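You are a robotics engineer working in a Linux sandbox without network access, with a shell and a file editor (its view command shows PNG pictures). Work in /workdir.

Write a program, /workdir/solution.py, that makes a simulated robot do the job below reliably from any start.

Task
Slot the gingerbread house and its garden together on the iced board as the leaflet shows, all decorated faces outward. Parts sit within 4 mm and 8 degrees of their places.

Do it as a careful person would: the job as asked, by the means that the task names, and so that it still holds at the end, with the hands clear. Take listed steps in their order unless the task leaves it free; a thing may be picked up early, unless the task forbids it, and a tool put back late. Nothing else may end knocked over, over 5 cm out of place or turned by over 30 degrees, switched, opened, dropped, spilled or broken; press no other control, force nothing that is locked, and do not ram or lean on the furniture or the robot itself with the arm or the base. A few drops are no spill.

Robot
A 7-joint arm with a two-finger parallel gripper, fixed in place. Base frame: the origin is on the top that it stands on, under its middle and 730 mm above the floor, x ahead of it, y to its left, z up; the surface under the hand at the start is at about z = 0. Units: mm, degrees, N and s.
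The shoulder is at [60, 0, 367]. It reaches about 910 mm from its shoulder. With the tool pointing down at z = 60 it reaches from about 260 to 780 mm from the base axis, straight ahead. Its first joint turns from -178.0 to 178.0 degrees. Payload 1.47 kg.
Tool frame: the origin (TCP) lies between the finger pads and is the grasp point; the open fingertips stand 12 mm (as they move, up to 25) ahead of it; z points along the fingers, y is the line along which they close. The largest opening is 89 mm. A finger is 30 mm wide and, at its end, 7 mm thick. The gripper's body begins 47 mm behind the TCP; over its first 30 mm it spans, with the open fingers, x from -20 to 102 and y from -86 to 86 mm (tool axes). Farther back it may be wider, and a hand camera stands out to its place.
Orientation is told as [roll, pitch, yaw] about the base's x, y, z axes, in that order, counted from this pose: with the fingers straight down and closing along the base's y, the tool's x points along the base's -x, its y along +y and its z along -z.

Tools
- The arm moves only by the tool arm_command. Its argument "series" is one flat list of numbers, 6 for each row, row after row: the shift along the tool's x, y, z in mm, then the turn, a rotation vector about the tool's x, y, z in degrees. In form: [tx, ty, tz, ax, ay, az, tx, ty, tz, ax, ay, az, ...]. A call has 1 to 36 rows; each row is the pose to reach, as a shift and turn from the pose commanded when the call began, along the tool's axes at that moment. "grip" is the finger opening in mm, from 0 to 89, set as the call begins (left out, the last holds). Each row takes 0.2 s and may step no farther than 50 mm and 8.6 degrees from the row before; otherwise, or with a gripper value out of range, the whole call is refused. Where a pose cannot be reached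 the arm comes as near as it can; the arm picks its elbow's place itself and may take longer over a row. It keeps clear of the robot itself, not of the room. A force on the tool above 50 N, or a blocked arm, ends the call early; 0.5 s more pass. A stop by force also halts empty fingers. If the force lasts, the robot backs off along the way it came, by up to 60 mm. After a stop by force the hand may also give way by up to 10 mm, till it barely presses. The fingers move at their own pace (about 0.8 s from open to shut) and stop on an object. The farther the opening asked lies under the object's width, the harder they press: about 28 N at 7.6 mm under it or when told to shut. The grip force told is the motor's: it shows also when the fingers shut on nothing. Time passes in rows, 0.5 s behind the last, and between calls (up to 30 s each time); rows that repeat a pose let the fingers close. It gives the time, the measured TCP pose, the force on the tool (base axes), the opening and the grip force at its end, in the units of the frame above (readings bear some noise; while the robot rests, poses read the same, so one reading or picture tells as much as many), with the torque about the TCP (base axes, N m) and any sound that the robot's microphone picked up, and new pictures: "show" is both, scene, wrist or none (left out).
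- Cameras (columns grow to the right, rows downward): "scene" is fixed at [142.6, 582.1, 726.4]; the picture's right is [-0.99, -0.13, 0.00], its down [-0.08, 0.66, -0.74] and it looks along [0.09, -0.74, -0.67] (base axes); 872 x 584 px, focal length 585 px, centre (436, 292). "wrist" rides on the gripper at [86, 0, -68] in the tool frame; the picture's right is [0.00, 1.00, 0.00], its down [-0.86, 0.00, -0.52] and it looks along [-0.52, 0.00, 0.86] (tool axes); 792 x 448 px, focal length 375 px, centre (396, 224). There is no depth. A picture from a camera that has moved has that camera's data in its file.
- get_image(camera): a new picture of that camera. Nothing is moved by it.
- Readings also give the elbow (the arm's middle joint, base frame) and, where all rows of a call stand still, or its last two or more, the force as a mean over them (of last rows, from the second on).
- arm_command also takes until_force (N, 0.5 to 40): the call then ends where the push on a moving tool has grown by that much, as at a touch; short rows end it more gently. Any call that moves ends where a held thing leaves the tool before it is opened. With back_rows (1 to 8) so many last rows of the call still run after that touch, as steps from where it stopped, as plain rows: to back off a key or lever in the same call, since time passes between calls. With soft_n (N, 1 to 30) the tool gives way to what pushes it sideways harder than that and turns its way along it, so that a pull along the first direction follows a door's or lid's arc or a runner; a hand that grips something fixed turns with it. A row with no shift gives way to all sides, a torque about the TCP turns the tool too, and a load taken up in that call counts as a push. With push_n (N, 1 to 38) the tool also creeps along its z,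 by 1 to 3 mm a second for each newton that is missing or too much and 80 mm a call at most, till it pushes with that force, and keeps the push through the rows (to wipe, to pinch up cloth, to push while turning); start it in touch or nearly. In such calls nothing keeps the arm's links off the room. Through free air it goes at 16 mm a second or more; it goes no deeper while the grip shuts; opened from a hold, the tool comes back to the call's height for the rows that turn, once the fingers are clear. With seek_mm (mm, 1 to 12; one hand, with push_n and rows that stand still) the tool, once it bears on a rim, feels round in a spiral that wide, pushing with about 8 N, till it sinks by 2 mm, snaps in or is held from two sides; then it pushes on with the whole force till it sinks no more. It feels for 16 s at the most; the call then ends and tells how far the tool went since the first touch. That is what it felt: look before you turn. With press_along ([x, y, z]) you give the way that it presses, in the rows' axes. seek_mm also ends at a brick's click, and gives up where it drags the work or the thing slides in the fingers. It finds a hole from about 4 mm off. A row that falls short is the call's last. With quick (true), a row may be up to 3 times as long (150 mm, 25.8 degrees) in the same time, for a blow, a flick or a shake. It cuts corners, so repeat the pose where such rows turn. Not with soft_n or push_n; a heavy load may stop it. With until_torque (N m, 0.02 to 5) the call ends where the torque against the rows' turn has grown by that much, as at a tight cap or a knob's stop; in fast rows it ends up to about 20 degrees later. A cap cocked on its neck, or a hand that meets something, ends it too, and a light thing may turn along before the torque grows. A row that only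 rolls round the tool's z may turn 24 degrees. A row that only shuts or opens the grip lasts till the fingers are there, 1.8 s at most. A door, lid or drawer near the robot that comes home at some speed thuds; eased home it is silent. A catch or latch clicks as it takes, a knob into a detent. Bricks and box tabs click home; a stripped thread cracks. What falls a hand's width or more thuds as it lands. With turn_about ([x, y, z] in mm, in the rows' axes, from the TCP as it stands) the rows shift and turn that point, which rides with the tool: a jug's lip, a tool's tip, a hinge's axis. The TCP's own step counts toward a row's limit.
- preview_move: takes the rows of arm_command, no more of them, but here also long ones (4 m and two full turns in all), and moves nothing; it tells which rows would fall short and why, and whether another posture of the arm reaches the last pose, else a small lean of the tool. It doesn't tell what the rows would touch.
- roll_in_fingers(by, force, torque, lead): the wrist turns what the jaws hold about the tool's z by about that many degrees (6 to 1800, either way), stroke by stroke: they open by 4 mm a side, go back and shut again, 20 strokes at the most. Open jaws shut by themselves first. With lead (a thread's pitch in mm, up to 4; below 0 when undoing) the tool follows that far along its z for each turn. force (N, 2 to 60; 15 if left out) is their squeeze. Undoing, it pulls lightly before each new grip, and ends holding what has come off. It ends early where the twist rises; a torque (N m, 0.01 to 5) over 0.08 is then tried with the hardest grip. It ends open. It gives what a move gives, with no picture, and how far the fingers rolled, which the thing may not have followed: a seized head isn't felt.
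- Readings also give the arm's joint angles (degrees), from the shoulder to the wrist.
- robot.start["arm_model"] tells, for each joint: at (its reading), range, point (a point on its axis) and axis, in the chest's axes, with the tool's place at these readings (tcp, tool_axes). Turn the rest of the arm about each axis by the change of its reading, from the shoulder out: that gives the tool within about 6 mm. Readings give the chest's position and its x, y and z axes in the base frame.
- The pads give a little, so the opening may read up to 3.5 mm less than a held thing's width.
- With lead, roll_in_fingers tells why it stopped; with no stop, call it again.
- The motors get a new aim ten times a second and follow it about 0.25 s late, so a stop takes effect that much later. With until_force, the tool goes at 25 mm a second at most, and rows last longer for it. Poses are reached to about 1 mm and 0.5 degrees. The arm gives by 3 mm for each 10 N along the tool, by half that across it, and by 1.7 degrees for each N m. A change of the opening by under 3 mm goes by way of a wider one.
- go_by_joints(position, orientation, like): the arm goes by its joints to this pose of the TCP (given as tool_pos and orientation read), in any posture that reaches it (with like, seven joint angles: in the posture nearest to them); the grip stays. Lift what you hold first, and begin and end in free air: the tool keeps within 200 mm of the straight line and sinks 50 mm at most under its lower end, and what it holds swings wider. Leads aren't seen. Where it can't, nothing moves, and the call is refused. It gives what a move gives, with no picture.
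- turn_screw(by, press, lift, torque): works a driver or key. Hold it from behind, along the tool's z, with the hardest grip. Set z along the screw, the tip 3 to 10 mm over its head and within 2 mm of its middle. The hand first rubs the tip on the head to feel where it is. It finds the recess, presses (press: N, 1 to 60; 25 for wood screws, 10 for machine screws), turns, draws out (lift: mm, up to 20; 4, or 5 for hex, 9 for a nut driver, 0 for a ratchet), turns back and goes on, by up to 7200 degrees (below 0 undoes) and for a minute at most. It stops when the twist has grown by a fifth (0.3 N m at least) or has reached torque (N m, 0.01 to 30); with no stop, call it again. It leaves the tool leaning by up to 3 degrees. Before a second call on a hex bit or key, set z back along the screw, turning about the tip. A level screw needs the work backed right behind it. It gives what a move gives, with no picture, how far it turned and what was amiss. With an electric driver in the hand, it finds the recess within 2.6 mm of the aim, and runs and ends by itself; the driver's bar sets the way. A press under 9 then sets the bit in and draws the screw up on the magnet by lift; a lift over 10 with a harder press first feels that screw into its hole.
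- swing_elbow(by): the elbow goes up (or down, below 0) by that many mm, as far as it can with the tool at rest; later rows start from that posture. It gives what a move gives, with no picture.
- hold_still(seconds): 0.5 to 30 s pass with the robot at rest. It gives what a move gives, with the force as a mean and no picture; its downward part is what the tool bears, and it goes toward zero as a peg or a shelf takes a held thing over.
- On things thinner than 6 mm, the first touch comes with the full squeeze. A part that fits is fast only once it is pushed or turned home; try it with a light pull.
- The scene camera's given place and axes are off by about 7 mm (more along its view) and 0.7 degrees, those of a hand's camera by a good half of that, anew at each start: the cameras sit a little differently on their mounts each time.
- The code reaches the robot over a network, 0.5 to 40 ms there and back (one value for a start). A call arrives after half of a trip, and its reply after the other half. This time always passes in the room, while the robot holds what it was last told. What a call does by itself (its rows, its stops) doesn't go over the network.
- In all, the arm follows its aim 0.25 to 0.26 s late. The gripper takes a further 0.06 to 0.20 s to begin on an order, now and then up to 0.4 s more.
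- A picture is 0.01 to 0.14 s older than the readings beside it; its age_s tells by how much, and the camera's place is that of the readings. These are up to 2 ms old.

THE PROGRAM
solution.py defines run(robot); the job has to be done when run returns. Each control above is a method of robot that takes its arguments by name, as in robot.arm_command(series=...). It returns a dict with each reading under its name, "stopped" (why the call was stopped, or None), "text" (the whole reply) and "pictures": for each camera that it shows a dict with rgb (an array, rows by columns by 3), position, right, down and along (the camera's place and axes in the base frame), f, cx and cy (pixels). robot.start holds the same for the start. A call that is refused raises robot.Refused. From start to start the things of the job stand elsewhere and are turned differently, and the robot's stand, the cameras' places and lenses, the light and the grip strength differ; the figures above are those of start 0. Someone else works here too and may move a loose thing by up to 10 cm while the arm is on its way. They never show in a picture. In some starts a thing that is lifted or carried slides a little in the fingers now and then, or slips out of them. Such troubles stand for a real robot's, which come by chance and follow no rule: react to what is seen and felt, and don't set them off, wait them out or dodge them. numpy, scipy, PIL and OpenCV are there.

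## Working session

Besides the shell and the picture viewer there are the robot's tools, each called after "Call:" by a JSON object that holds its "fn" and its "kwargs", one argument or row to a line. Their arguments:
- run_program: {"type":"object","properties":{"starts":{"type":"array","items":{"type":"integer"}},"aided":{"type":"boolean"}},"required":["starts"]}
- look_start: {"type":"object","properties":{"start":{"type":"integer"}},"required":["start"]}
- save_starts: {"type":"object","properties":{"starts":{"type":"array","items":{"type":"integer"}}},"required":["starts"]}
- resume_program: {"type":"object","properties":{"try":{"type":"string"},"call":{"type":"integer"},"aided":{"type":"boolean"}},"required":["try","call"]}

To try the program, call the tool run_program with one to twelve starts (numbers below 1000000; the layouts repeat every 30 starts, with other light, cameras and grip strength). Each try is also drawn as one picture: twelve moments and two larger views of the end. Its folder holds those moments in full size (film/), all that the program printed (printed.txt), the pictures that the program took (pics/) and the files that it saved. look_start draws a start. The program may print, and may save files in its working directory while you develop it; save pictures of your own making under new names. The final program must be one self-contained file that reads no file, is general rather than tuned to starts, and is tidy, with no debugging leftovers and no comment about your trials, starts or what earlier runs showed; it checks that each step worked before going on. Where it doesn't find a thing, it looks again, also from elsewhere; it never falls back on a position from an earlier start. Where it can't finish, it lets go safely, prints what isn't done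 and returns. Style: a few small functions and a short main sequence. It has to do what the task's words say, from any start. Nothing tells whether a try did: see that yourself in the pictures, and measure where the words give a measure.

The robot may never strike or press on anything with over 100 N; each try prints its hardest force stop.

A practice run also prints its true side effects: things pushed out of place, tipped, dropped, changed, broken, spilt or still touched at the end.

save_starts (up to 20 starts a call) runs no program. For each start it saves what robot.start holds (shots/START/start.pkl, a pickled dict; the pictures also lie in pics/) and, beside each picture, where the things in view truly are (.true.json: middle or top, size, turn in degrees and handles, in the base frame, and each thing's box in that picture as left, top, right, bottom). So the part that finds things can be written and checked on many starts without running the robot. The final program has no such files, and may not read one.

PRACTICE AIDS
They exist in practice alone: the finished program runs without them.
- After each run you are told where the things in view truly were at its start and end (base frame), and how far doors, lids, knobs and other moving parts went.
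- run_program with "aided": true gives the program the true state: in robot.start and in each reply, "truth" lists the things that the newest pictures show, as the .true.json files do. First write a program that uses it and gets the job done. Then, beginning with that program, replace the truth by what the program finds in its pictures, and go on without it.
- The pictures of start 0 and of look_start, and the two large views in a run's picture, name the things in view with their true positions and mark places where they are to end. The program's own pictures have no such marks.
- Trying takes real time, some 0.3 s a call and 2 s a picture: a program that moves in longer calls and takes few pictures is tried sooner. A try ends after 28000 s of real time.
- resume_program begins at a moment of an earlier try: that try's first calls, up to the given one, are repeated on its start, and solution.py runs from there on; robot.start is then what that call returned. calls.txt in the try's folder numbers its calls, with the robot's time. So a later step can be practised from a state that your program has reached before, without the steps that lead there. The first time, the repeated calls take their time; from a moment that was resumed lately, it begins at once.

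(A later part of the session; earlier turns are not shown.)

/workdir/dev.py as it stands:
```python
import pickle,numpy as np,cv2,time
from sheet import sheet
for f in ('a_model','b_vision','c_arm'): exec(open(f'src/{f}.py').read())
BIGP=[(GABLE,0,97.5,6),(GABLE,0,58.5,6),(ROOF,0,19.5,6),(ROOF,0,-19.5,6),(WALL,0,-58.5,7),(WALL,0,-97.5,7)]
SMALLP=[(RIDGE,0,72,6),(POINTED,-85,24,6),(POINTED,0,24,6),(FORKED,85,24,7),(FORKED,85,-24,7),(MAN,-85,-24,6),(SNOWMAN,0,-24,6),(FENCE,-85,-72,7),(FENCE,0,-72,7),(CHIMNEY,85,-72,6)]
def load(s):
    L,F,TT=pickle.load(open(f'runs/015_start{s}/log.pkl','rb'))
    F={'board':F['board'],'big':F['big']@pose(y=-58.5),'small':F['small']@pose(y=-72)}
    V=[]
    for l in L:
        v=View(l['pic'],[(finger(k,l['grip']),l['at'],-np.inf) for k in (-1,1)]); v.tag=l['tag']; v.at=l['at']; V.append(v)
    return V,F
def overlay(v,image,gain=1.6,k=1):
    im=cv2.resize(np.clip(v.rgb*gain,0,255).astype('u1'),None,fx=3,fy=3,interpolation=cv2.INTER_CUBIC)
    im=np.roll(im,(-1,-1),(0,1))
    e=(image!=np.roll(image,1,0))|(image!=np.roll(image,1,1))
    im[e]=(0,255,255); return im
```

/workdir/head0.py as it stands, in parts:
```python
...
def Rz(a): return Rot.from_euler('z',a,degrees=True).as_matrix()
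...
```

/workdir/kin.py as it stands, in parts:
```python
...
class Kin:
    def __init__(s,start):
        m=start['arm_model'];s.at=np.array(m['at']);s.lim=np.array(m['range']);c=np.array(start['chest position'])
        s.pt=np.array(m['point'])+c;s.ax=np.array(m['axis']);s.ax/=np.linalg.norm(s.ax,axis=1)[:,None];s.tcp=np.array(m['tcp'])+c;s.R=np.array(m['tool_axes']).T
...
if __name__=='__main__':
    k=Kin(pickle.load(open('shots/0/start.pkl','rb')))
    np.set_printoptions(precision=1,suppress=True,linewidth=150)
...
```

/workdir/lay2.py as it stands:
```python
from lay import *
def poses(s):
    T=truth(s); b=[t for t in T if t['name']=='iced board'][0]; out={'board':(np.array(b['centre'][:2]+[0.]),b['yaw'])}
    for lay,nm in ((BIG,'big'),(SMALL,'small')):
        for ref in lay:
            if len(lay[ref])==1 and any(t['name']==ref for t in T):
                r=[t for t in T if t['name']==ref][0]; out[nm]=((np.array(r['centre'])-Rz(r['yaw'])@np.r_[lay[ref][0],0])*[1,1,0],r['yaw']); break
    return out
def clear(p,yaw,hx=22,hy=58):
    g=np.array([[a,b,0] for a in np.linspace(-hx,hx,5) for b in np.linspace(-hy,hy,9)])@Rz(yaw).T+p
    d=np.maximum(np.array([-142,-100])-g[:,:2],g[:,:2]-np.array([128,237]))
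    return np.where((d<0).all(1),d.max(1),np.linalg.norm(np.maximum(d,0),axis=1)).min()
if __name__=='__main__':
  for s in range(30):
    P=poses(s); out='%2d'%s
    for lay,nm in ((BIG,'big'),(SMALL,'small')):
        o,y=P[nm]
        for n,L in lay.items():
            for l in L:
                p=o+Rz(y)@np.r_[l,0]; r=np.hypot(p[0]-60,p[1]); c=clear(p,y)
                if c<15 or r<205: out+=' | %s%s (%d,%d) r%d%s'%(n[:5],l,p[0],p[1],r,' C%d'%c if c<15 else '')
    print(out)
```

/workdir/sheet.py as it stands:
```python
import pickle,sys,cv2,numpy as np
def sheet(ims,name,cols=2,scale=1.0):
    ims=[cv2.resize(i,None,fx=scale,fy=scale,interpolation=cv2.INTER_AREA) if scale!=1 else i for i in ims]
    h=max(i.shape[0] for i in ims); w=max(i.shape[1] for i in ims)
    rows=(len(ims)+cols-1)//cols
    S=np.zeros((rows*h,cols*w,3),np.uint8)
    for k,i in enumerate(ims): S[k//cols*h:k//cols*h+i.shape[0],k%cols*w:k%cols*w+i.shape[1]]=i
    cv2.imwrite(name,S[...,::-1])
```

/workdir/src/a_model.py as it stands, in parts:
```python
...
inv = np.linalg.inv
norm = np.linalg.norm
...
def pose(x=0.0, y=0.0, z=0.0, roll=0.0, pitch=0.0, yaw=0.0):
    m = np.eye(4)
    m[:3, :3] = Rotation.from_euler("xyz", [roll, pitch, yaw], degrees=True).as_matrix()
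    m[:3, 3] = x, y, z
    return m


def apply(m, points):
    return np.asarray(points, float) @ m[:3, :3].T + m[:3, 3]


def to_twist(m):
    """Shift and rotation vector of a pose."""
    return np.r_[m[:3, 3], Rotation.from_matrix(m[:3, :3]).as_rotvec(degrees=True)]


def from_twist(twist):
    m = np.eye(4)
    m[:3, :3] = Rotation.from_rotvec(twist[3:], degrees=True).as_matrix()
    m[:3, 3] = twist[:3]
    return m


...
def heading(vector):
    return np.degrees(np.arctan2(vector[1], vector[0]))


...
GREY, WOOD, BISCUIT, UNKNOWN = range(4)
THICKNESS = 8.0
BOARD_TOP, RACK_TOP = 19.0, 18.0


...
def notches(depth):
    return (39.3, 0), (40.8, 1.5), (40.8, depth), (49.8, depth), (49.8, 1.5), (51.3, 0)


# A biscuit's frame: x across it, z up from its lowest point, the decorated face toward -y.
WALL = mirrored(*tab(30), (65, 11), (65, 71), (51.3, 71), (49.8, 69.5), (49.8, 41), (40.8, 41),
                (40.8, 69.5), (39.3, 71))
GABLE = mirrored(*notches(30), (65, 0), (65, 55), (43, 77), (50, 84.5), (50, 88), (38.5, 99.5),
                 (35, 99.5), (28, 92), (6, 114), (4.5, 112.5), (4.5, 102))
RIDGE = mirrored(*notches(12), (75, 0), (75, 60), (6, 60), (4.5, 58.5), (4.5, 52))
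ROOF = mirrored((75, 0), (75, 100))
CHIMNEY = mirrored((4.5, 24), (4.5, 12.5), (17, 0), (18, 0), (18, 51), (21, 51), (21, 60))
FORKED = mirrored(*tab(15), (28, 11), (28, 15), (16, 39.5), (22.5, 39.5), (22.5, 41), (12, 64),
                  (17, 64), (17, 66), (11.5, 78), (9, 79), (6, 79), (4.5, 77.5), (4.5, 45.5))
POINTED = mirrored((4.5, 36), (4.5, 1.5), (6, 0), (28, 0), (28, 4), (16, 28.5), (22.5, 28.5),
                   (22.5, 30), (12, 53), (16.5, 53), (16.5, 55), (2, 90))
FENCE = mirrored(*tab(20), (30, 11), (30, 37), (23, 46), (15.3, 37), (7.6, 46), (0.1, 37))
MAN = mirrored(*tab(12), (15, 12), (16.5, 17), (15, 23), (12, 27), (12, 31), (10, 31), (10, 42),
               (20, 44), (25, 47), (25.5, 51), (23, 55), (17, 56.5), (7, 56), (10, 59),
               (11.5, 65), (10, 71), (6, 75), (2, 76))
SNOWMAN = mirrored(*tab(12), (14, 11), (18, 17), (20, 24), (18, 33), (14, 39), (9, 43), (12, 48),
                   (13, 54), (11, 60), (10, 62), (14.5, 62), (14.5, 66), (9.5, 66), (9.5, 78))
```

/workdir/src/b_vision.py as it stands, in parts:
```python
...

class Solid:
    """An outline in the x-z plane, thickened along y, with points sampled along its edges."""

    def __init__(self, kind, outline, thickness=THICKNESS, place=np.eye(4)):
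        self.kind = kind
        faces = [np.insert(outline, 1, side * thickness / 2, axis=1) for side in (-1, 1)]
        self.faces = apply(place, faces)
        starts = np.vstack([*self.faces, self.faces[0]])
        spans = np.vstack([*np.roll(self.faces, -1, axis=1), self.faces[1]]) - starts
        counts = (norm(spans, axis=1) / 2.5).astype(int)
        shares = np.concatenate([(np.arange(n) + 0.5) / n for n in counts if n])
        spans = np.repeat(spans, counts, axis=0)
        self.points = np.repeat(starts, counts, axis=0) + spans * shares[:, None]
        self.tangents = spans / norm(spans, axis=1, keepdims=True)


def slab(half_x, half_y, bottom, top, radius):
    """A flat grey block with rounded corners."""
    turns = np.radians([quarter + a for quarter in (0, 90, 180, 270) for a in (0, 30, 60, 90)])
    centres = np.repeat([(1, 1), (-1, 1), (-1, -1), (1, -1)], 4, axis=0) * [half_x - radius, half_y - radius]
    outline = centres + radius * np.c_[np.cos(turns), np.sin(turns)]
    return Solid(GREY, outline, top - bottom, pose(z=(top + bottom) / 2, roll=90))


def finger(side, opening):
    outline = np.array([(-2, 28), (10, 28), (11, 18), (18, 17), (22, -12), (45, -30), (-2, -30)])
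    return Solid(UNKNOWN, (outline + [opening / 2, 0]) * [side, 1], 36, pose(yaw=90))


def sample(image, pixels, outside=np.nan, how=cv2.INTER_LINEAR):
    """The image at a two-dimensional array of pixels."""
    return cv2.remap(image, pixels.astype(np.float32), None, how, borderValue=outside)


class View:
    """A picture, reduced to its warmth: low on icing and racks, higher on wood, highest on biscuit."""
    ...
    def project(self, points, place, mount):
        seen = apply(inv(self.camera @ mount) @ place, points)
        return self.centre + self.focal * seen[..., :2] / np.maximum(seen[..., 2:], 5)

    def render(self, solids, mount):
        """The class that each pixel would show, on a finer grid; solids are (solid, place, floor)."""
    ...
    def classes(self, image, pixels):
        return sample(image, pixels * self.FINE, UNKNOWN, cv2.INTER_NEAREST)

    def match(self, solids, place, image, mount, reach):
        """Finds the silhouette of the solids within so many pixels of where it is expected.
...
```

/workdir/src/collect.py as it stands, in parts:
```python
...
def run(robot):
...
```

View /workdir/v/a.png

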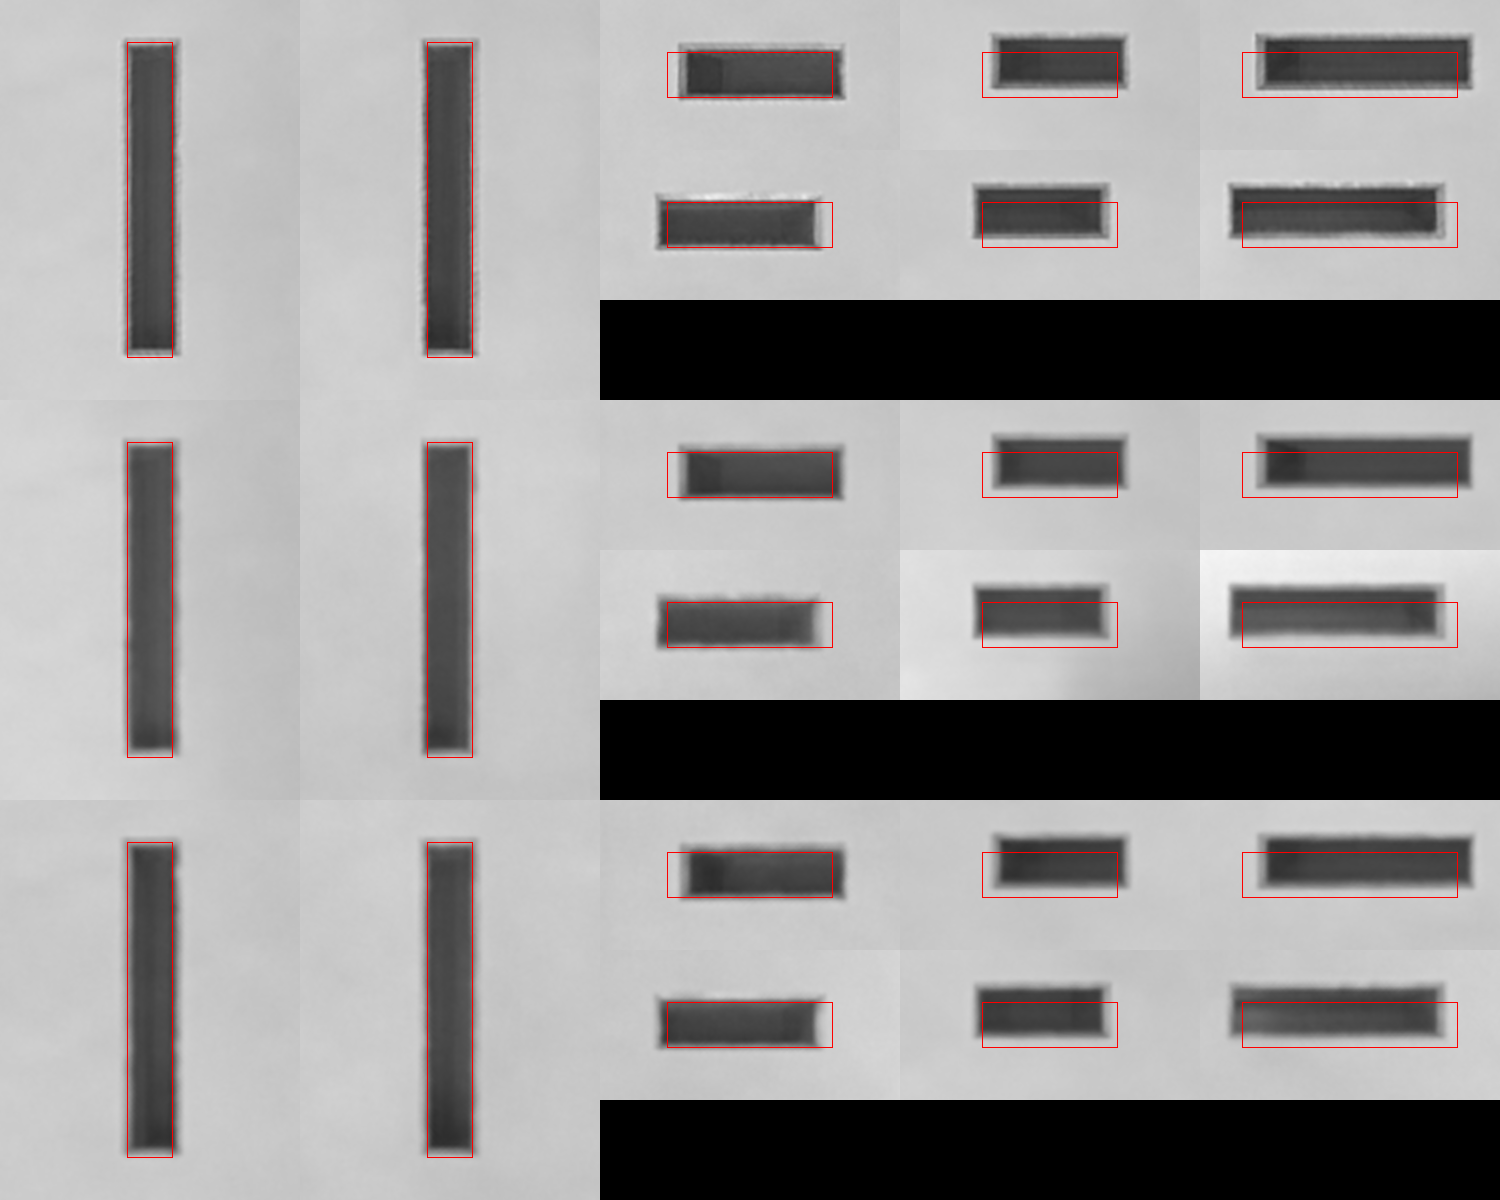

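```bash
cd /workdir; cat > t9.py <<'E'
exec(open('t4.py').read().split("if __name__")[0])
R=pickle.load(open('v/R3.pkl','rb'))
ims=[]
D={s:load(s)[0] for s in R}
def best(k,i,side,n=2):
    o,x,y,z=(BIGP if k=='big' else SMALLP)[i]; C=[]
    for s in R:
        F,mount=R[s]; P=F[k]@pose(x,y+4*side,z)
        for v in D[s]:
            c=apply(inv(P),(v.camera@mount)[:3,3])-[0,0,60]
            px=v.project(np.insert(o,1,0,axis=1),P,mount)
            if (px<0).any() or (px[:,0]>792).any() or (px[:,1]>448).any(): continue
            if (v.classes(v.render([],mount),px[None])==UNKNOWN).mean()>.15: continue
            C.append((c[1]*side/norm(c)**2,s,v,P,mount))
    for sc,s,v,P,mount in sorted(C,key=lambda c:-c[0])[:n]:
        g=np.mgrid[125:-5:-.3,-80:80:.3]; X=np.stack([g[1],0*g[0],g[0]],-1)
        im=np.clip(sample(v.rgb,v.project(X,P,mount),0,cv2.INTER_CUBIC)*2,0,255).astype('u1')
        f=lambda o:np.round(np.c_[(o[:,0]+80)/.3,(125-o[:,1])/.3]).astype('i4')
        cv2.polylines(im,[f(o)],True,(0,255,255))
        if o is ROOF:
            for q in(-45,45): cv2.polylines(im,[f(np.array([(q-4.5,47),(q+4.5,47),(q+4.5,69),(q-4.5,69)]))],True,(0,255,255))
        ims.append(im)
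best('big',3,-1,3); best('big',2,1,1); best('big',3,1,2); best('big',0,1,3)
sheet(ims,'v/a.png',3)
E
time python3 t9.py
```

```text
real	0m6.772s
user	0m1.387s
sys	0m5.606s
```

View /workdir/v/a.png

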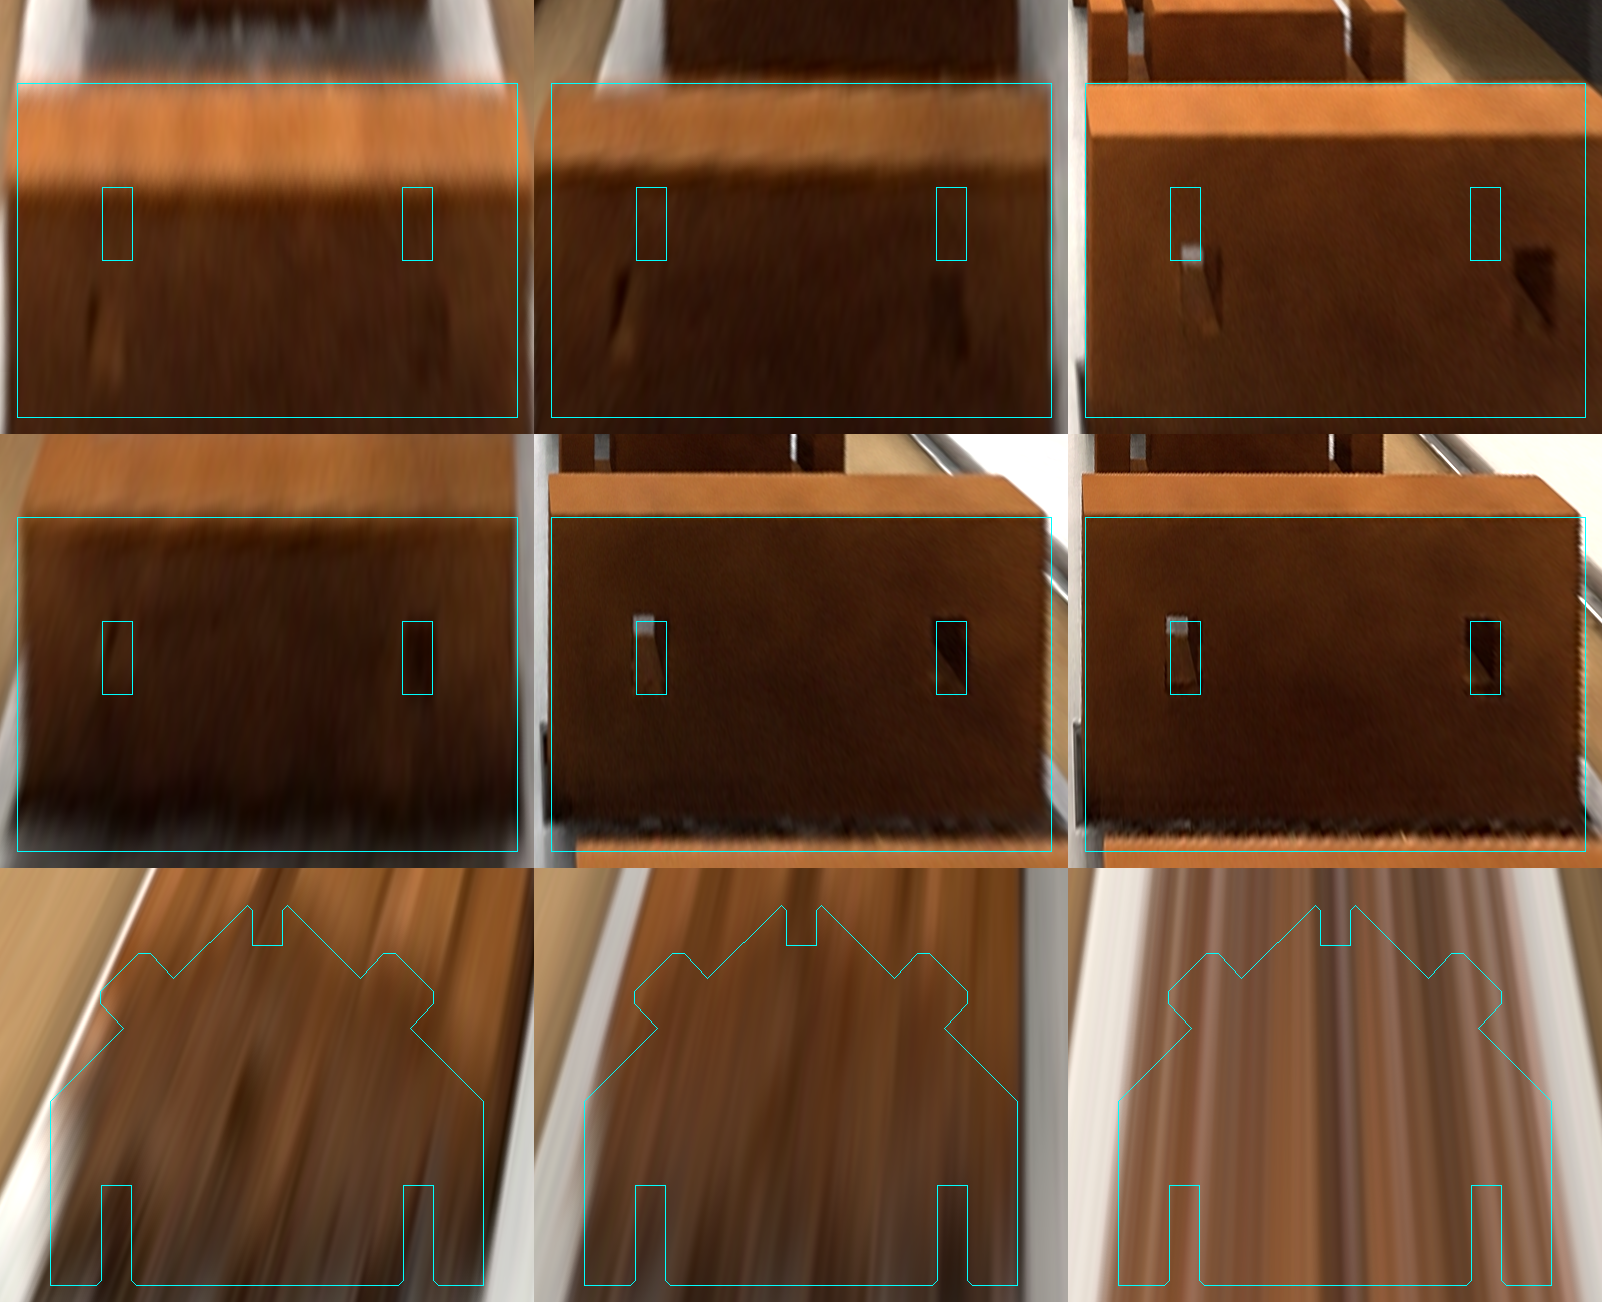

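```bash
cd /workdir; python3 - <<'E'
s=open('src/a_model.py').read()
s=s.replace("(39.3, 0), (40.8, 1.5), (40.8, depth), (49.8, depth), (49.8, 1.5), (51.3, 0)","(39, 0), (40.5, 1.5), (40.5, depth), (49.5, depth), (49.5, 1.5), (51, 0)")
s=s.replace("""(51.3, 71), (49.8, 69.5), (49.8, 41), (40.8, 41),
                (40.8, 69.5), (39.3, 71))""","""(51, 71), (49.5, 69.5), (49.5, 41), (40.5, 41),
                (40.5, 69.5), (39, 71))""")
b=open('src/b_vision.py').read()
solid=b[b.index("class Solid"):b.index("def finger")]
b=b.replace(solid,"")
s+="\n\n"+solid+'''@dataclass(eq=False)
class Stand:
    """The board or a rack. Slots are (x, y, yaw, length) in its frame."""
    name: str
    slabs: list
    top: float
    slots: tuple = ()
    place: np.ndarray = None


@dataclass(eq=False)
class Part:
    name: str
    outline: np.ndarray
    stand: Stand        # what it stands on, None while it is held
    seat: np.ndarray    # its pose on that stand
    goal: np.ndarray    # its pose on the board
    depth: float        # how far the fingertips reach down over it
    travel: float       # how far it slides from the first touch to its place
    two_faced: bool = False

    def __post_init__(self):
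        self.solid = Solid(BISCUIT, self.outline)
        self.height = self.outline[:, 1].max()


def make_kit():
    """The stands, and the parts in the leaflet's order."""
    slots = [(side * x, y, yaw, length) for side in (-1, 1) for x, y, yaw, length in
             ((45, 30, 90, 61), (122, 30, 0, 31), (115, -82.4, 0, 41), (42, -82.4, 0, 25))]
    board = Stand("board", [slab(165, 117.5, 0, 3.2, 3), slab(157.6, 110.2, 3, 17.7, 10)], 19, slots)
    large = Stand("large rack", [slab(87.3, 112.3, 0, 17.9, 6)], 18)
    small = Stand("small rack", [slab(124.2, 89.9, 0, 17.9, 6)], 18)
    roof = pose(80, 0, 64.7, roll=-45, yaw=90)
    parts = [
        Part("left wall", WALL, large, pose(0, -97.5, 7), pose(-45, 30, 8, yaw=-90), 18, 11),
        Part("right wall", WALL, large, pose(0, -58.5, 7), pose(45, 30, 8, yaw=90), 18, 11),
        Part("window gable", GABLE, large, pose(0, 97.5, 6), pose(0, 75, 19, yaw=180), 32, 60),
        Part("door gable", GABLE, large, pose(0, 58.5, 6), pose(0, -15, 19), 32, 60),
        Part("ridge", RIDGE, small, pose(0, 72, 6), pose(0, 30, 109, yaw=90), 20, 24, True),
        Part("right roof", ROOF, large, pose(0, 19.5, 6), pose(y=30) @ roof, 20, 13),
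        Part("left roof", ROOF, large, pose(0, -19.5, 6), pose(y=30, yaw=180) @ roof, 20, 13),
        Part("chimney", CHIMNEY, small, pose(85, -72, 6), pose(0, 30, 137), 16, 32, True),
        Part("left forked tree", FORKED, small, pose(85, 24, 7), pose(-122, 30, 8), 25, 11, True),
        Part("right forked tree", FORKED, small, pose(85, -24, 7), pose(122, 30, 8), 25, 11, True),
        Part("left pointed tree", POINTED, small, pose(-85, 24, 6), pose(-122, 30, 19, yaw=90), 20, 68, True),
        Part("right pointed tree", POINTED, small, pose(0, 24, 6), pose(122, 30, 19, yaw=90), 20, 68, True),
        Part("left fence", FENCE, small, pose(-85, -72, 7), pose(-115, -82.4, 8), 16, 11, True),
        Part("right fence", FENCE, small, pose(0, -72, 7), pose(115, -82.4, 8), 16, 11, True),
        Part("gingerbread man", MAN, small, pose(-85, -24, 6), pose(-42, -82.4, 8), 22, 11),
        Part("snowman", SNOWMAN, small, pose(0, -24, 6), pose(42, -82.4, 8), 22, 11),
    ]
    return [board, large, small], parts
'''
s=s.replace("BOARD_TOP, RACK_TOP = 19.0, 18.0\n","")
open('src/a_model.py','w').write(s)
b+='''

def solids_on(stand, parts):
    """What a stand and its parts add to a picture, as View.render takes it."""
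    return ([(solid, stand.place, -np.inf) for solid in stand.slabs]
            + [(p.solid, stand.place @ p.seat, stand.top) for p in parts if p.stand is stand])


def probes(stand, parts):
    """Points on and around a stand, by what they should show and by their height."""
    rim = stand.slabs[-1].points[::4, :2]
    inward = np.sign(rim) * (abs(rim) > abs(rim).max(axis=0) - 8)
    found = {("raised", stand.top): [rim - 7 * inward, rim * 0.6], ("table", 5): [rim + 16 * inward]}
    for x, y, yaw, length in stand.slots:
        along = np.outer(np.arange(4 - length / 2, length / 2, 6), [1, 0, 0])
        found.setdefault(("slot", stand.top), []).append(apply(pose(x, y, yaw=yaw), along)[:, :2])
    for part in (p for p in parts if p.stand is stand):
        points = apply(part.seat, part.solid.points * [0.7, 0, 1])
        for level in (40, 70, 100, 130):
            found.setdefault(("biscuit", level), []).append(points[abs(points[:, 2] - level) < 6, :2])
    return {key: np.vstack(points) for key, points in found.items()}


class Eyes:
    """Finds the stands in wrist pictures, and learns how that camera sits on its mount."""
    CELL = 5.0
    GRID = np.mgrid[-150:850:CELL, -900:900:CELL].transpose(1, 2, 0)

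    def __init__(self, stands, parts):
        self.stands, self.parts = stands, parts
        self.mount = np.eye(4)
        self.wood = None

    def scenery(self):
        return [s for stand in self.stands if stand.place is not None for s in solids_on(stand, self.parts)]

    def from_above(self, view, image, height):
        """An image that goes with the view, laid out on the grid at that height."""
        pixels = view.project(np.insert(self.GRID, 2, height, axis=2), np.eye(4), self.mount)
        return np.where(view.classes(view.render([], self.mount), pixels) == UNKNOWN, np.nan, sample(image, pixels))

    def evidence(self, views, kind, height):
        """A map of the table: above 0 where the views show that kind of thing, below where they don't."""
        maps = []
        for view in views:
            grey, biscuit = view.warmth < self.wood - 0.27, view.warmth > self.wood + 0.3
            dark = cv2.morphologyEx(view.brightness, cv2.MORPH_BLACKHAT, np.ones((25, 25))) > 0.3
            image = {"raised": 2.0 * (grey | biscuit) - 1, "table": 1 - 2.0 * grey - biscuit,
                     "slot": 2.0 * dark - 1, "biscuit": 2.0 * biscuit - 1}[kind]
            maps.append(self.from_above(view, image.astype(np.float32), height))
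        return np.nansum(maps, axis=0) / np.maximum(np.isfinite(maps).sum(axis=0), 1)

    def search(self, views, stand):
        """Puts the stand where the views suit it best; if it was seen before, near that place."""
        if self.wood is None:
            self.wood = np.nanmedian([self.from_above(v, v.warmth, 0)[50:130] for v in views])
        points = probes(stand, self.parts)
        maps = {key: self.evidence(views, *key) for key in points}
        yaws, allowed = np.arange(0, 360, 4), True
        if stand.place is not None:
            yaws = heading(stand.place[:, 0]) + np.arange(-60, 61, 4)
            allowed = norm(self.GRID - stand.place[:2, 3], axis=2) < 170
        best = -np.inf
        for yaw in yaws:
            score = 0
            for key, group in points.items():
                kernel = np.zeros((91, 91), np.float32)
                cells = np.round(group @ pose(yaw=yaw)[:2, :2].T / self.CELL).astype(int) + 45
                np.add.at(kernel, tuple(cells.T), 1 / sum(len(g) for k, g in points.items() if k[0] == key[0]))
                score = score + cv2.filter2D(maps[key], -1, kernel, borderType=cv2.BORDER_CONSTANT)
            score = np.where(allowed, score, -np.inf)
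            if score.max() > best:
                best, place = score.max(), pose(*self.GRID.reshape(-1, 2)[score.argmax()], yaw=yaw)
        stand.place = place
        return best

    def fit(self, views, stands, reaches, calibrate=False):
        """Lays the stands' silhouettes onto the views, searching ever closer around them."""
        def unpack(x):
            places = [s.place @ pose(*step[:2], yaw=step[2]) for s, step in zip(stands, x.reshape(-1, 3))]
            return places, self.mount @ from_twist(x[-6:]) if calibrate else self.mount

        def misses(x):
            places, mount = unpack(x)
            return np.concatenate([((view.project(points, places[i], mount) - found) * normals).sum(axis=1)
                                   for view, i, (points, normals, found, _) in matches] + [0.1 * x])

        for reach in reaches:
            images = [view.render(self.scenery(), self.mount) for view in views]
            matches = [(view, i, view.match(solids_on(stand, self.parts), stand.place, image, self.mount, reach))
                       for view, image in zip(views, images) for i, stand in enumerate(stands)]
            result = least_squares(misses, np.zeros(3 * len(stands) + 6 * calibrate), loss="cauchy",
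                                   f_scale=reach / 5, max_nfev=15)
            places, self.mount = unpack(result.x)
            for stand, place in zip(stands, places):
                stand.place = place

    def agreement(self, views, stand, solids=None, within=1.5):
        """The share of a stand's silhouette, or of that of some solids on it, that the views show."""
        hits = sought = 0
        for view in views:
            points, normals, found, count = view.match(solids or solids_on(stand, self.parts), stand.place,
                                                       view.render(self.scenery(), self.mount), self.mount, 4)
            hits += (norm(view.project(points, stand.place, self.mount) - found, axis=1) < within).sum()
            sought += count
        return hits / max(sought, 20)
'''
open('src/b_vision.py','w').write(b)
E
cat > t10.py <<'E'
exec(open('dev.py').read())
np.set_printoptions(precision=2,suppress=True,linewidth=150)
for s in (17,14,7,26,16,21):
    V,F=load(s); stands,parts=make_kit(); eyes=Eyes(stands,parts); t=time.time()
    sc=[eyes.search(V[:3],st) for st in stands]
    err=lambda:[to_twist(inv(f)@st.place)[[0,1,5]] for f,st in zip(F.values(),stands)]
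    print(s,'wood %.2f'%eyes.wood,np.array(sc),*err(),'%.1f s'%(time.time()-t))
    eyes.fit(V[:3],stands,(12,6,3),True); print('   ',*err(),to_twist(eyes.mount),np.array([eyes.agreement(V[:3],st) for st in stands]))
E
python3 t10.py
```

```text
17 wood 0.58 [2.73 2.02 2.34] [-4.59 -5.28 -1.  ] [-3.18 -0.37 -4.79] [-3.65  4.61 -0.63] 25.0 s
    [-3.59 -1.55  0.31] [-4.52 -3.82  0.46] [-2.2   2.53  0.44] [ 0.7   0.83  3.18  0.02  0.3  -0.22] [0.94 0.78 0.96]
14 wood 0.48 [2.68 1.75 2.11] [ 0.02 -1.   -1.  ] [ -1.25   1.67 178.17] [-1.81 -2.68  2.35] 25.3 s
    [-6.13 -6.17  2.1 ] [  -6.74  -16.34 -178.17] [-8.33  2.91  1.84] [-8.98  1.7   3.59  0.49 -0.01 -1.45] [0.97 0.67 0.9 ]
7 wood 0.25 [2.69 2.01 1.99] [-0.42  2.97 -2.  ] [2.43 0.58 3.32] [ 5.11  0.05 -0.83] 24.8 s
    [ 6.12  9.74 -2.61] [ 0.21 22.34 -1.98] [ 5.37 -7.32 -2.55] [15.11  2.24  0.17  0.08 -0.55  2.4 ] [0.87 0.83 0.91]
26 wood 0.56 [2.61 2.58 1.55] [ 4.27  3.71 -2.  ] [ 0.12  1.66 -2.04] [-617.9   294.25 -105.87] 24.4 s
    [-4.75  8.05  1.17] [-7.39 -1.46  1.87] [-630.19  282.32 -100.09] [-14.46   3.67   2.04  -0.02   0.5   -1.55] [0.98 0.9  0.26]
16 wood 0.56 [2.88 2.51 2.05] [ 1.93 -2.07  0.  ] [ 0.1  -1.16 -1.2 ] [ 1.2  -4.95 -0.31] 24.9 s
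    [-1.55  0.7  -0.24] [-1.68 -1.85  0.36] [0.51 1.95 0.21] [ -3.93  -3.45 -10.01   0.15  -0.04  -0.34] [0.96 0.94 0.92]
21 wood 0.51 [2.73 2.4  1.71] [ 2.13  1.86 -2.  ] [-2.88  4.79 -1.57] [-3.09  2.21  0.36] 25.2 s
    [ 2.56 -1.15 -0.44] [ 1.69  1.29 -0.14] [ 2.79 -2.55 -0.48] [ 1.64 -0.24 -1.96 -0.24 -0.19  0.26] [0.97 0.95 0.94]
```

```bash
cd /workdir; python3 -c "
import pickle,numpy as np
from sheet import sheet
ims=[]
for s in (26,14):
  L,F,TT=pickle.load(open(f'runs/015_start{s}/log.pkl','rb')); ims.append([np.array(l['pic']['rgb']) for l in L[:3]])
sheet([i for p in zip(*ims) for i in p],'v/a.png',2,.8)
"; cat > t11.py <<'E'
exec(open('dev.py').read())
import cProfile
V,F=load(17); stands,parts=make_kit(); eyes=Eyes(stands,parts)
cProfile.run('eyes.search(V[:3],stands[1])',sort='tottime')
E
python3 t11.py | head -16
python3 - <<'E'
exec(open('/workdir/lay2.py').read().split("if __name__")[0].replace("from lay import *","import os,sys;os.chdir('/workdir');sys.path.insert(0,'.');from lay import *"))
for s in range(30):
    P=poses(s); o=''
    for k,cy in (('board',0),('big',-58.5),('small',-72)):
        p=P[k][0]+Rz(P[k][1])@[0,cy,0]; o+=' | %s (%4d,%4d) az%4d r%4d yaw%5d'%(k,p[0],p[1],np.degrees(np.arctan2(p[1],p[0]-60)),np.hypot(p[0]-60,p[1]),P[k][1])
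    print('%2d'%s,o)
E
```

```text
         22887 function calls (22886 primitive calls) in 10.131 seconds

   Ordered by: internal time

   ncalls  tottime  percall  cumtime  percall filename:lineno(function)
      540    9.613    0.018    9.613    0.018 {filter2D}
        1    0.116    0.116   10.131   10.131 <string>:137(search)
        6    0.082    0.014    0.253    0.042 <string>:126(evidence)
      549    0.056    0.000    0.081    0.000 <string>:18(pose)
       18    0.044    0.002    0.044    0.002 {morphologyEx}
       63    0.038    0.001    0.072    0.001 <string>:29(project)
      111    0.032    0.000    0.032    0.000 <string>:25(apply)
       42    0.021    0.001    0.021    0.001 {remap}
      540    0.017    0.000    0.017    0.000 {method 'at' of 'numpy.ufunc' objects}
       21    0.013    0.001    0.015    0.001 _function_base_impl.py:5473(insert)
      612    0.012    0.000    0.015    0.000 _twodim_base_impl.py:176(eye)
 0  | board ( 292,-118) az -26 r 260 yaw  -94 | big ( 268, 207) az  44 r 294 yaw  -86 | small ( 289,-458) az -63 r 512 yaw -110
 1  | board ( 278,  28) az   7 r 219 yaw  -88 | big ( 232, 314) az  61 r 358 yaw  -92 | small ( 204,-289) az -63 r 323 yaw  -87
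 2  | board ( 282,  51) az  12 r 227 yaw  -87 | big ( 236, 330) az  61 r 375 yaw  -87 | small ( 346,-316) az -47 r 426 yaw  -79
 3  | board ( 279,  40) az  10 r 222 yaw  -98 | big ( 227, 349) az  64 r 387 yaw  -89 | small ( 226,-331) az -63 r 370 yaw  -82
 4  | board ( 248, 240) az  51 r 304 yaw  -88 | big ( 269, 560) az  69 r 597 yaw  -90 | small ( 316, -99) az -21 r 274 yaw -104
 5  | board ( 264,  34) az   9 r 206 yaw  -99 | big ( 281, 350) az  57 r 414 yaw  -79 | small ( 226,-325) az -62 r 365 yaw  -73
 6  | board ( 251, 251) az  52 r 315 yaw  -88 | big ( 304, 536) az  65 r 589 yaw  -93 | small ( 322,-115) az -23 r 286 yaw -101
 7  | board ( 262, 235) az  49 r 309 yaw  -98 | big ( 224, 546) az  73 r 571 yaw -103 | small ( 257,-110) az -29 r 226 yaw  -67
 8  | board ( 252, 331) az  59 r 382 yaw  -83 | big ( 246, 665) az  74 r 690 yaw  -93 | small ( 303, -13) az  -3 r 243 yaw  -76
 9  | board ( 445,-168) az -23 r 420 yaw  137 | big ( 698,-338) az -27 r 722 yaw  127 | small ( 308, 173) az  34 r 303 yaw  116
10  | board ( 260, -67) az -18 r 210 yaw  -87 | big ( 254, 244) az  51 r 312 yaw  -89 | small ( 225,-422) az -68 r 454 yaw  -63
11  | board ( 271,  43) az  11 r 215 yaw  -83 | big ( 190, 337) az  68 r 361 yaw  -90 | small ( 139,-314) az -75 r 324 yaw  -98
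12  | board ( 267, 221) az  46 r 302 yaw  -89 | big ( 176, 544) az  77 r 556 yaw  -88 | small ( 274,-113) az -27 r 242 yaw -110
13  | board ( 500,  93) az  11 r 449 yaw -135 | big ( 664, 357) az  30 r 702 yaw -116 | small ( 245,-135) az -36 r 229 yaw -110
14  | board ( 241, 220) az  50 r 284 yaw  -91 | big ( 328, 533) az  63 r 597 yaw  -98 | small ( 323, -92) az -19 r 278 yaw  -90
15  | board ( 297, 142) az  30 r 276 yaw  -86 | big ( 224, 434) az  69 r 464 yaw  -86 | small ( 207,-214) az -55 r 259 yaw -102
16  | board ( 292,  47) az  11 r 236 yaw  -88 | big ( 190, 330) az  68 r 355 yaw  -95 | small ( 160,-304) az -71 r 320 yaw -104
17  | board ( 405,  73) az  11 r 352 yaw -139 | big ( 648, 271) az  24 r 647 yaw -135 | small ( 224,-256) az -57 r 304 yaw -119
18  | board ( 260, -50) az -14 r 206 yaw  -94 | big ( 317, 241) az  43 r 353 yaw  -85 | small ( 287,-412) az -61 r 471 yaw  -69
19  | board ( 312, 243) az  43 r 350 yaw  -87 | big ( 230, 549) az  72 r 574 yaw  -90 | small ( 270, -87) az -22 r 227 yaw  -94
20  | board ( 253, 230) az  49 r 300 yaw  -84 | big ( 203, 520) az  74 r 539 yaw  -90 | small ( 296,-134) az -29 r 271 yaw -120
21  | board ( 263,-123) az -31 r 237 yaw  -86 | big ( 339, 161) az  30 r 323 yaw  -94 | small ( 308,-478) az -62 r 538 yaw  -92
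22  | board ( 268, 123) az  30 r 241 yaw  -88 | big ( 252, 433) az  66 r 474 yaw -105 | small ( 214,-224) az -55 r 272 yaw  -74
23  | board ( 270, -68) az -17 r 220 yaw  -96 | big ( 342, 234) az  39 r 367 yaw  -86 | small ( 234,-396) az -66 r 433 yaw  -98
24  | board ( 266, 342) az  58 r 399 yaw  -86 | big ( 212, 631) az  76 r 649 yaw  -83 | small ( 332, -12) az  -2 r 272 yaw  -86
25  | board ( 261,  -4) az  -1 r 201 yaw  -85 | big ( 259, 302) az  56 r 362 yaw  -88 | small ( 142,-338) az -76 r 348 yaw  -79
26  | board ( 291,-261) az -48 r 348 yaw  -86 | big ( 327,  60) az  12 r 274 yaw  -86 | small ( 215,-614) az -75 r 634 yaw  -74
27  | board ( 280,  -9) az  -2 r 220 yaw  -94 | big ( 244, 305) az  58 r 357 yaw  -95 | small ( 227,-372) az -65 r 408 yaw  -77
28  | board ( 309, -15) az  -3 r 249 yaw  -89 | big ( 188, 292) az  66 r 319 yaw  -98 | small ( 310,-373) az -56 r 449 yaw  -59
29  | board ( 311, 239) az  43 r 346 yaw  -87 | big ( 204, 535) az  74 r 554 yaw  -82 | small ( 282,-138) az -31 r 262 yaw  -65Exception ignored on flushing sys.stdout:
BrokenPipeError: [Errno 32] Broken pipe
```

View /workdir/v/a.png

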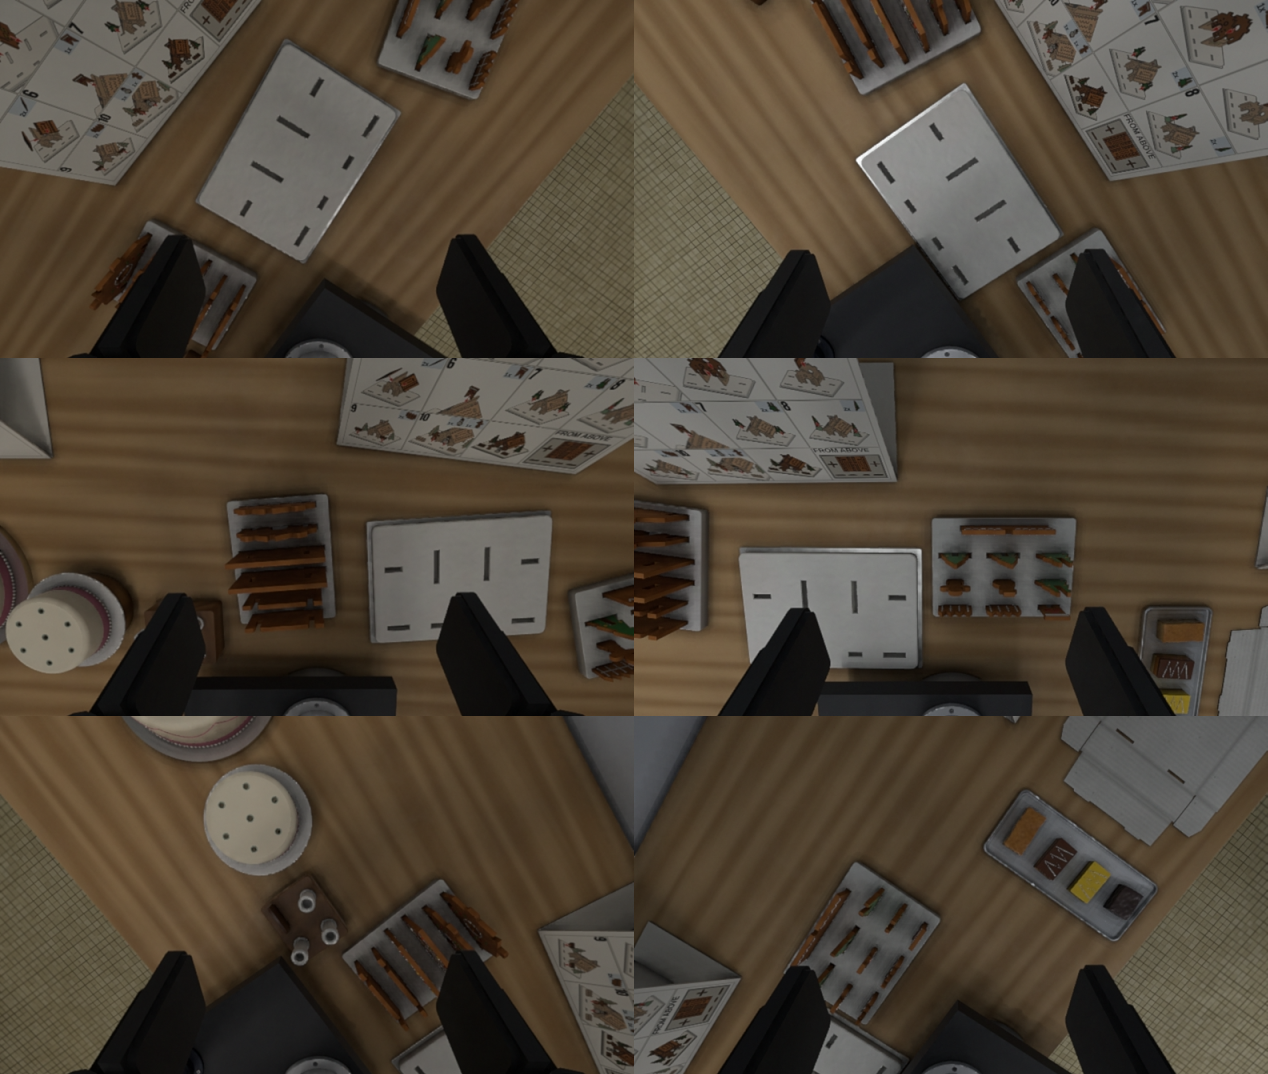

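```bash
cd /workdir; python3 - <<'E'
import pickle
s=pickle.load(open('shots/0/start.pkl','rb'))
print([ (j['range']) for j in s['arm_model']['joints']] if 'joints' in s['arm_model'] else s['arm_model'])
b=open('src/b_vision.py').read()
old=b[b.index("    def search(self"):b.index("    def fit(self")]
new='''    def candidates(self, views, stand):
        """The three places that suit the stand best, with their scores; near its last place, if it has one."""
        points = probes(stand, self.parts)
        maps = {key: np.pad(self.evidence(views, *key), 50).astype(np.float32) for key in points}
        rows, columns = self.GRID.shape[:2]
        yaws, allowed = np.arange(0, 360, 4), True
        if stand.place is not None:
            yaws = heading(stand.place[:, 0]) + np.arange(-60, 61, 4)
            allowed = norm(self.GRID - stand.place[:2, 3], axis=2) < 170
        ranked = []
        for yaw in yaws:
            score = np.where(allowed, np.zeros((rows, columns)), -np.inf)
            for key, group in points.items():
                cells = np.round(group @ pose(yaw=yaw)[:2, :2].T / self.CELL).astype(int) + 50
                count = sum(len(others) for (kind, _), others in points.items() if kind == key[0])
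                score += sum(maps[key][i:i + rows, j:j + columns] for i, j in cells) / count
            ranked.append((score.max(), pose(*self.GRID.reshape(-1, 2)[score.argmax()], yaw=yaw)))
        best = []
        for score, place in sorted(ranked, key=lambda entry: -entry[0]):
            if all(norm(to_twist(inv(other) @ place)) > 20 for _, other in best):
                best.append((score, place))
        return best[:3]

    def search(self, views, stand):
        """Puts the stand where the views show it best."""
        if self.wood is None:
            self.wood = np.nanmedian([self.from_above(v, v.warmth, 0)[50:130] for v in views])
        results = []
        for score, stand.place in self.candidates(views, stand):
            self.fit(views, [stand], (12, 6))
            results.append((score + 3 * self.agreement(views, stand, within=3), stand.place))
        stand.place = max(results, key=lambda entry: entry[0])[1]

'''
b=b.replace(old,new)
b=b.replace("""            return np.concatenate([((view.project(points, places[i], mount) - found) * normals).sum(axis=1)
                                   for view, i, (points, normals, found, _) in matches] + [0.1 * x])
""","""            return np.concatenate([((view.project(points, places[i], mount) - found) * normals).sum(axis=1)
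                                   for view, i, (points, normals, found, _) in matches]
                                  + [0.1 * x, to_twist(mount) * np.repeat([0.1, 1.0], 3)])
""")
b=b.replace("points = apply(part.seat, part.solid.points * [0.7, 0, 1])","points = apply(part.seat, part.solid.points[::2] * [0.7, 0, 1])").replace("points[::4, :2]","points[::12, :2]")
open('src/b_vision.py','w').write(b)
E
cat > t10.py <<'E'
exec(open('dev.py').read())
np.set_printoptions(precision=2,suppress=True,linewidth=150)
for s in (17,14,7,26,16,21):
    V,F=load(s); stands,parts=make_kit(); eyes=Eyes(stands,parts); t=time.time()
    sc=[eyes.search(V[:3],st) for st in stands]
    err=lambda:[to_twist(inv(f)@st.place)[[0,1,5]] for f,st in zip(F.values(),stands)]
    print(s,'wood %.2f'%eyes.wood,*err(),np.array([eyes.agreement(V[:3],st,within=3) for st in stands]),'%.1f s'%(time.time()-t))
    eyes.fit(V[:6],stands,(14,7,3,2.5),True); print('   ',*err(),to_twist(eyes.mount),np.array([eyes.agreement(V[:6],st) for st in stands]))
E
python3 t10.py
```

```text
{'at': [-84.28, -2.85, 0.94, 116.99, 0.05, 65.85, 96.63], 'range': [[-175.0, 175.0], [-116.0, 118.0], [-175.0, 175.0], [-3.0, 181.0], [-175.0, 175.0], [-95.0, 178.0], [-175.0, 175.0]], 'point': [[60.0, 0.0, 0.0], [60.0, 0.0, 0.0], [58.5, 14.5, 292.7], [64.6, -37.6, 295.3], [104.5, -379.5, 225.9], [104.5, -379.5, 225.9], [113.2, -455.0, 128.9]], 'axis': [[0.0, 0.0, 1.0], [0.995, 0.0996, 0.0], [-0.005, 0.0494, 0.9988], [0.9933, 0.1159, -0.0008], [0.1054, -0.9064, -0.4091], [0.9933, 0.1156, -0.0001], [-0.0001, -0.0001, -1.0]], 'slides': [False, False, False, False, False, False, False], 'tcp': [113.2, -455.0, -20.9], 'tool_axes': [[-1.0, -0.0001, 0.0001], [-0.0001, 1.0, -0.0001], [-0.0001, -0.0001, -1.0]]}
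17 wood 0.58 [-7.86 -3.25  0.16] [-6.7  -3.54  0.12] [-4.92  4.38  0.3 ] [0.77 0.71 0.9 ] 5.5 s
    [-0.55  0.16 -0.17] [-0.72  0.2  -0.09] [-0.53  0.29  0.01] [ 3.19  1.62  4.5  -0.02  0.29  0.22] [0.94 0.77 0.96]
14 wood 0.48 [ 0.21 -2.46  0.36] [-0.77 -2.61  0.16] [-0.77 -1.52  0.42] [0.91 0.8  0.9 ] 5.4 s
    [-0.13 -0.03  0.33] [-0.02 -0.05  0.01] [-0.08 -0.19  0.12] [ 1.81 -2.09  4.49  0.03 -0.14  0.19] [0.94 0.81 0.94]
7 wood 0.25 [ 0.41  1.8  -0.26] [-0.57  1.86  0.16] [ 2.69 -1.77 -0.46] [0.92 0.8  0.93] 5.0 s
    [-0.24 -0.32 -0.41] [-0.64  0.37  0.24] [ 0.12 -0.44 -0.19] [-0.53  0.65  0.78 -0.09 -0.18  0.19] [0.9  0.83 0.91]
26 wood 0.56 [ 2.91  2.59 -0.47] [1.45 3.24 0.2 ] [5.7  0.55 0.07] [0.99 0.95 0.9 ] 5.6 s
    [ 0.69 -0.01 -0.41] [ 0.42 -0.2   0.17] [ 0.62  0.3  -0.09] [-1.32  1.57  2.59 -0.27  0.06  0.05] [0.97 0.91 0.85]
16 wood 0.56 [ 0.34 -2.88 -0.82] [ 6.12 -0.54 -0.13] [-0.76 -4.18 -0.42] [0.89 0.92 0.93] 5.7 s
    [-0.01  0.08 -0.43] [-0.44 -0.63  0.26] [ 0.92 -0.1  -0.02] [-1.77 -3.11 -9.17  0.1  -0.1  -0.1 ] [0.97 0.88 0.9 ]
21 wood 0.51 [ 3.68  0.87 -0.28] [1.1  2.32 0.17] [ 3.4  -0.2  -0.23] [0.96 0.96 0.95] 5.6 s
    [ 0.72 -1.05 -0.01] [ 0.61 -0.71  0.2 ] [ 0.19 -0.33 -0.1 ] [-1.2   0.19 -0.65 -0.3  -0.11 -0.08] [0.98 0.93 0.94]
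```

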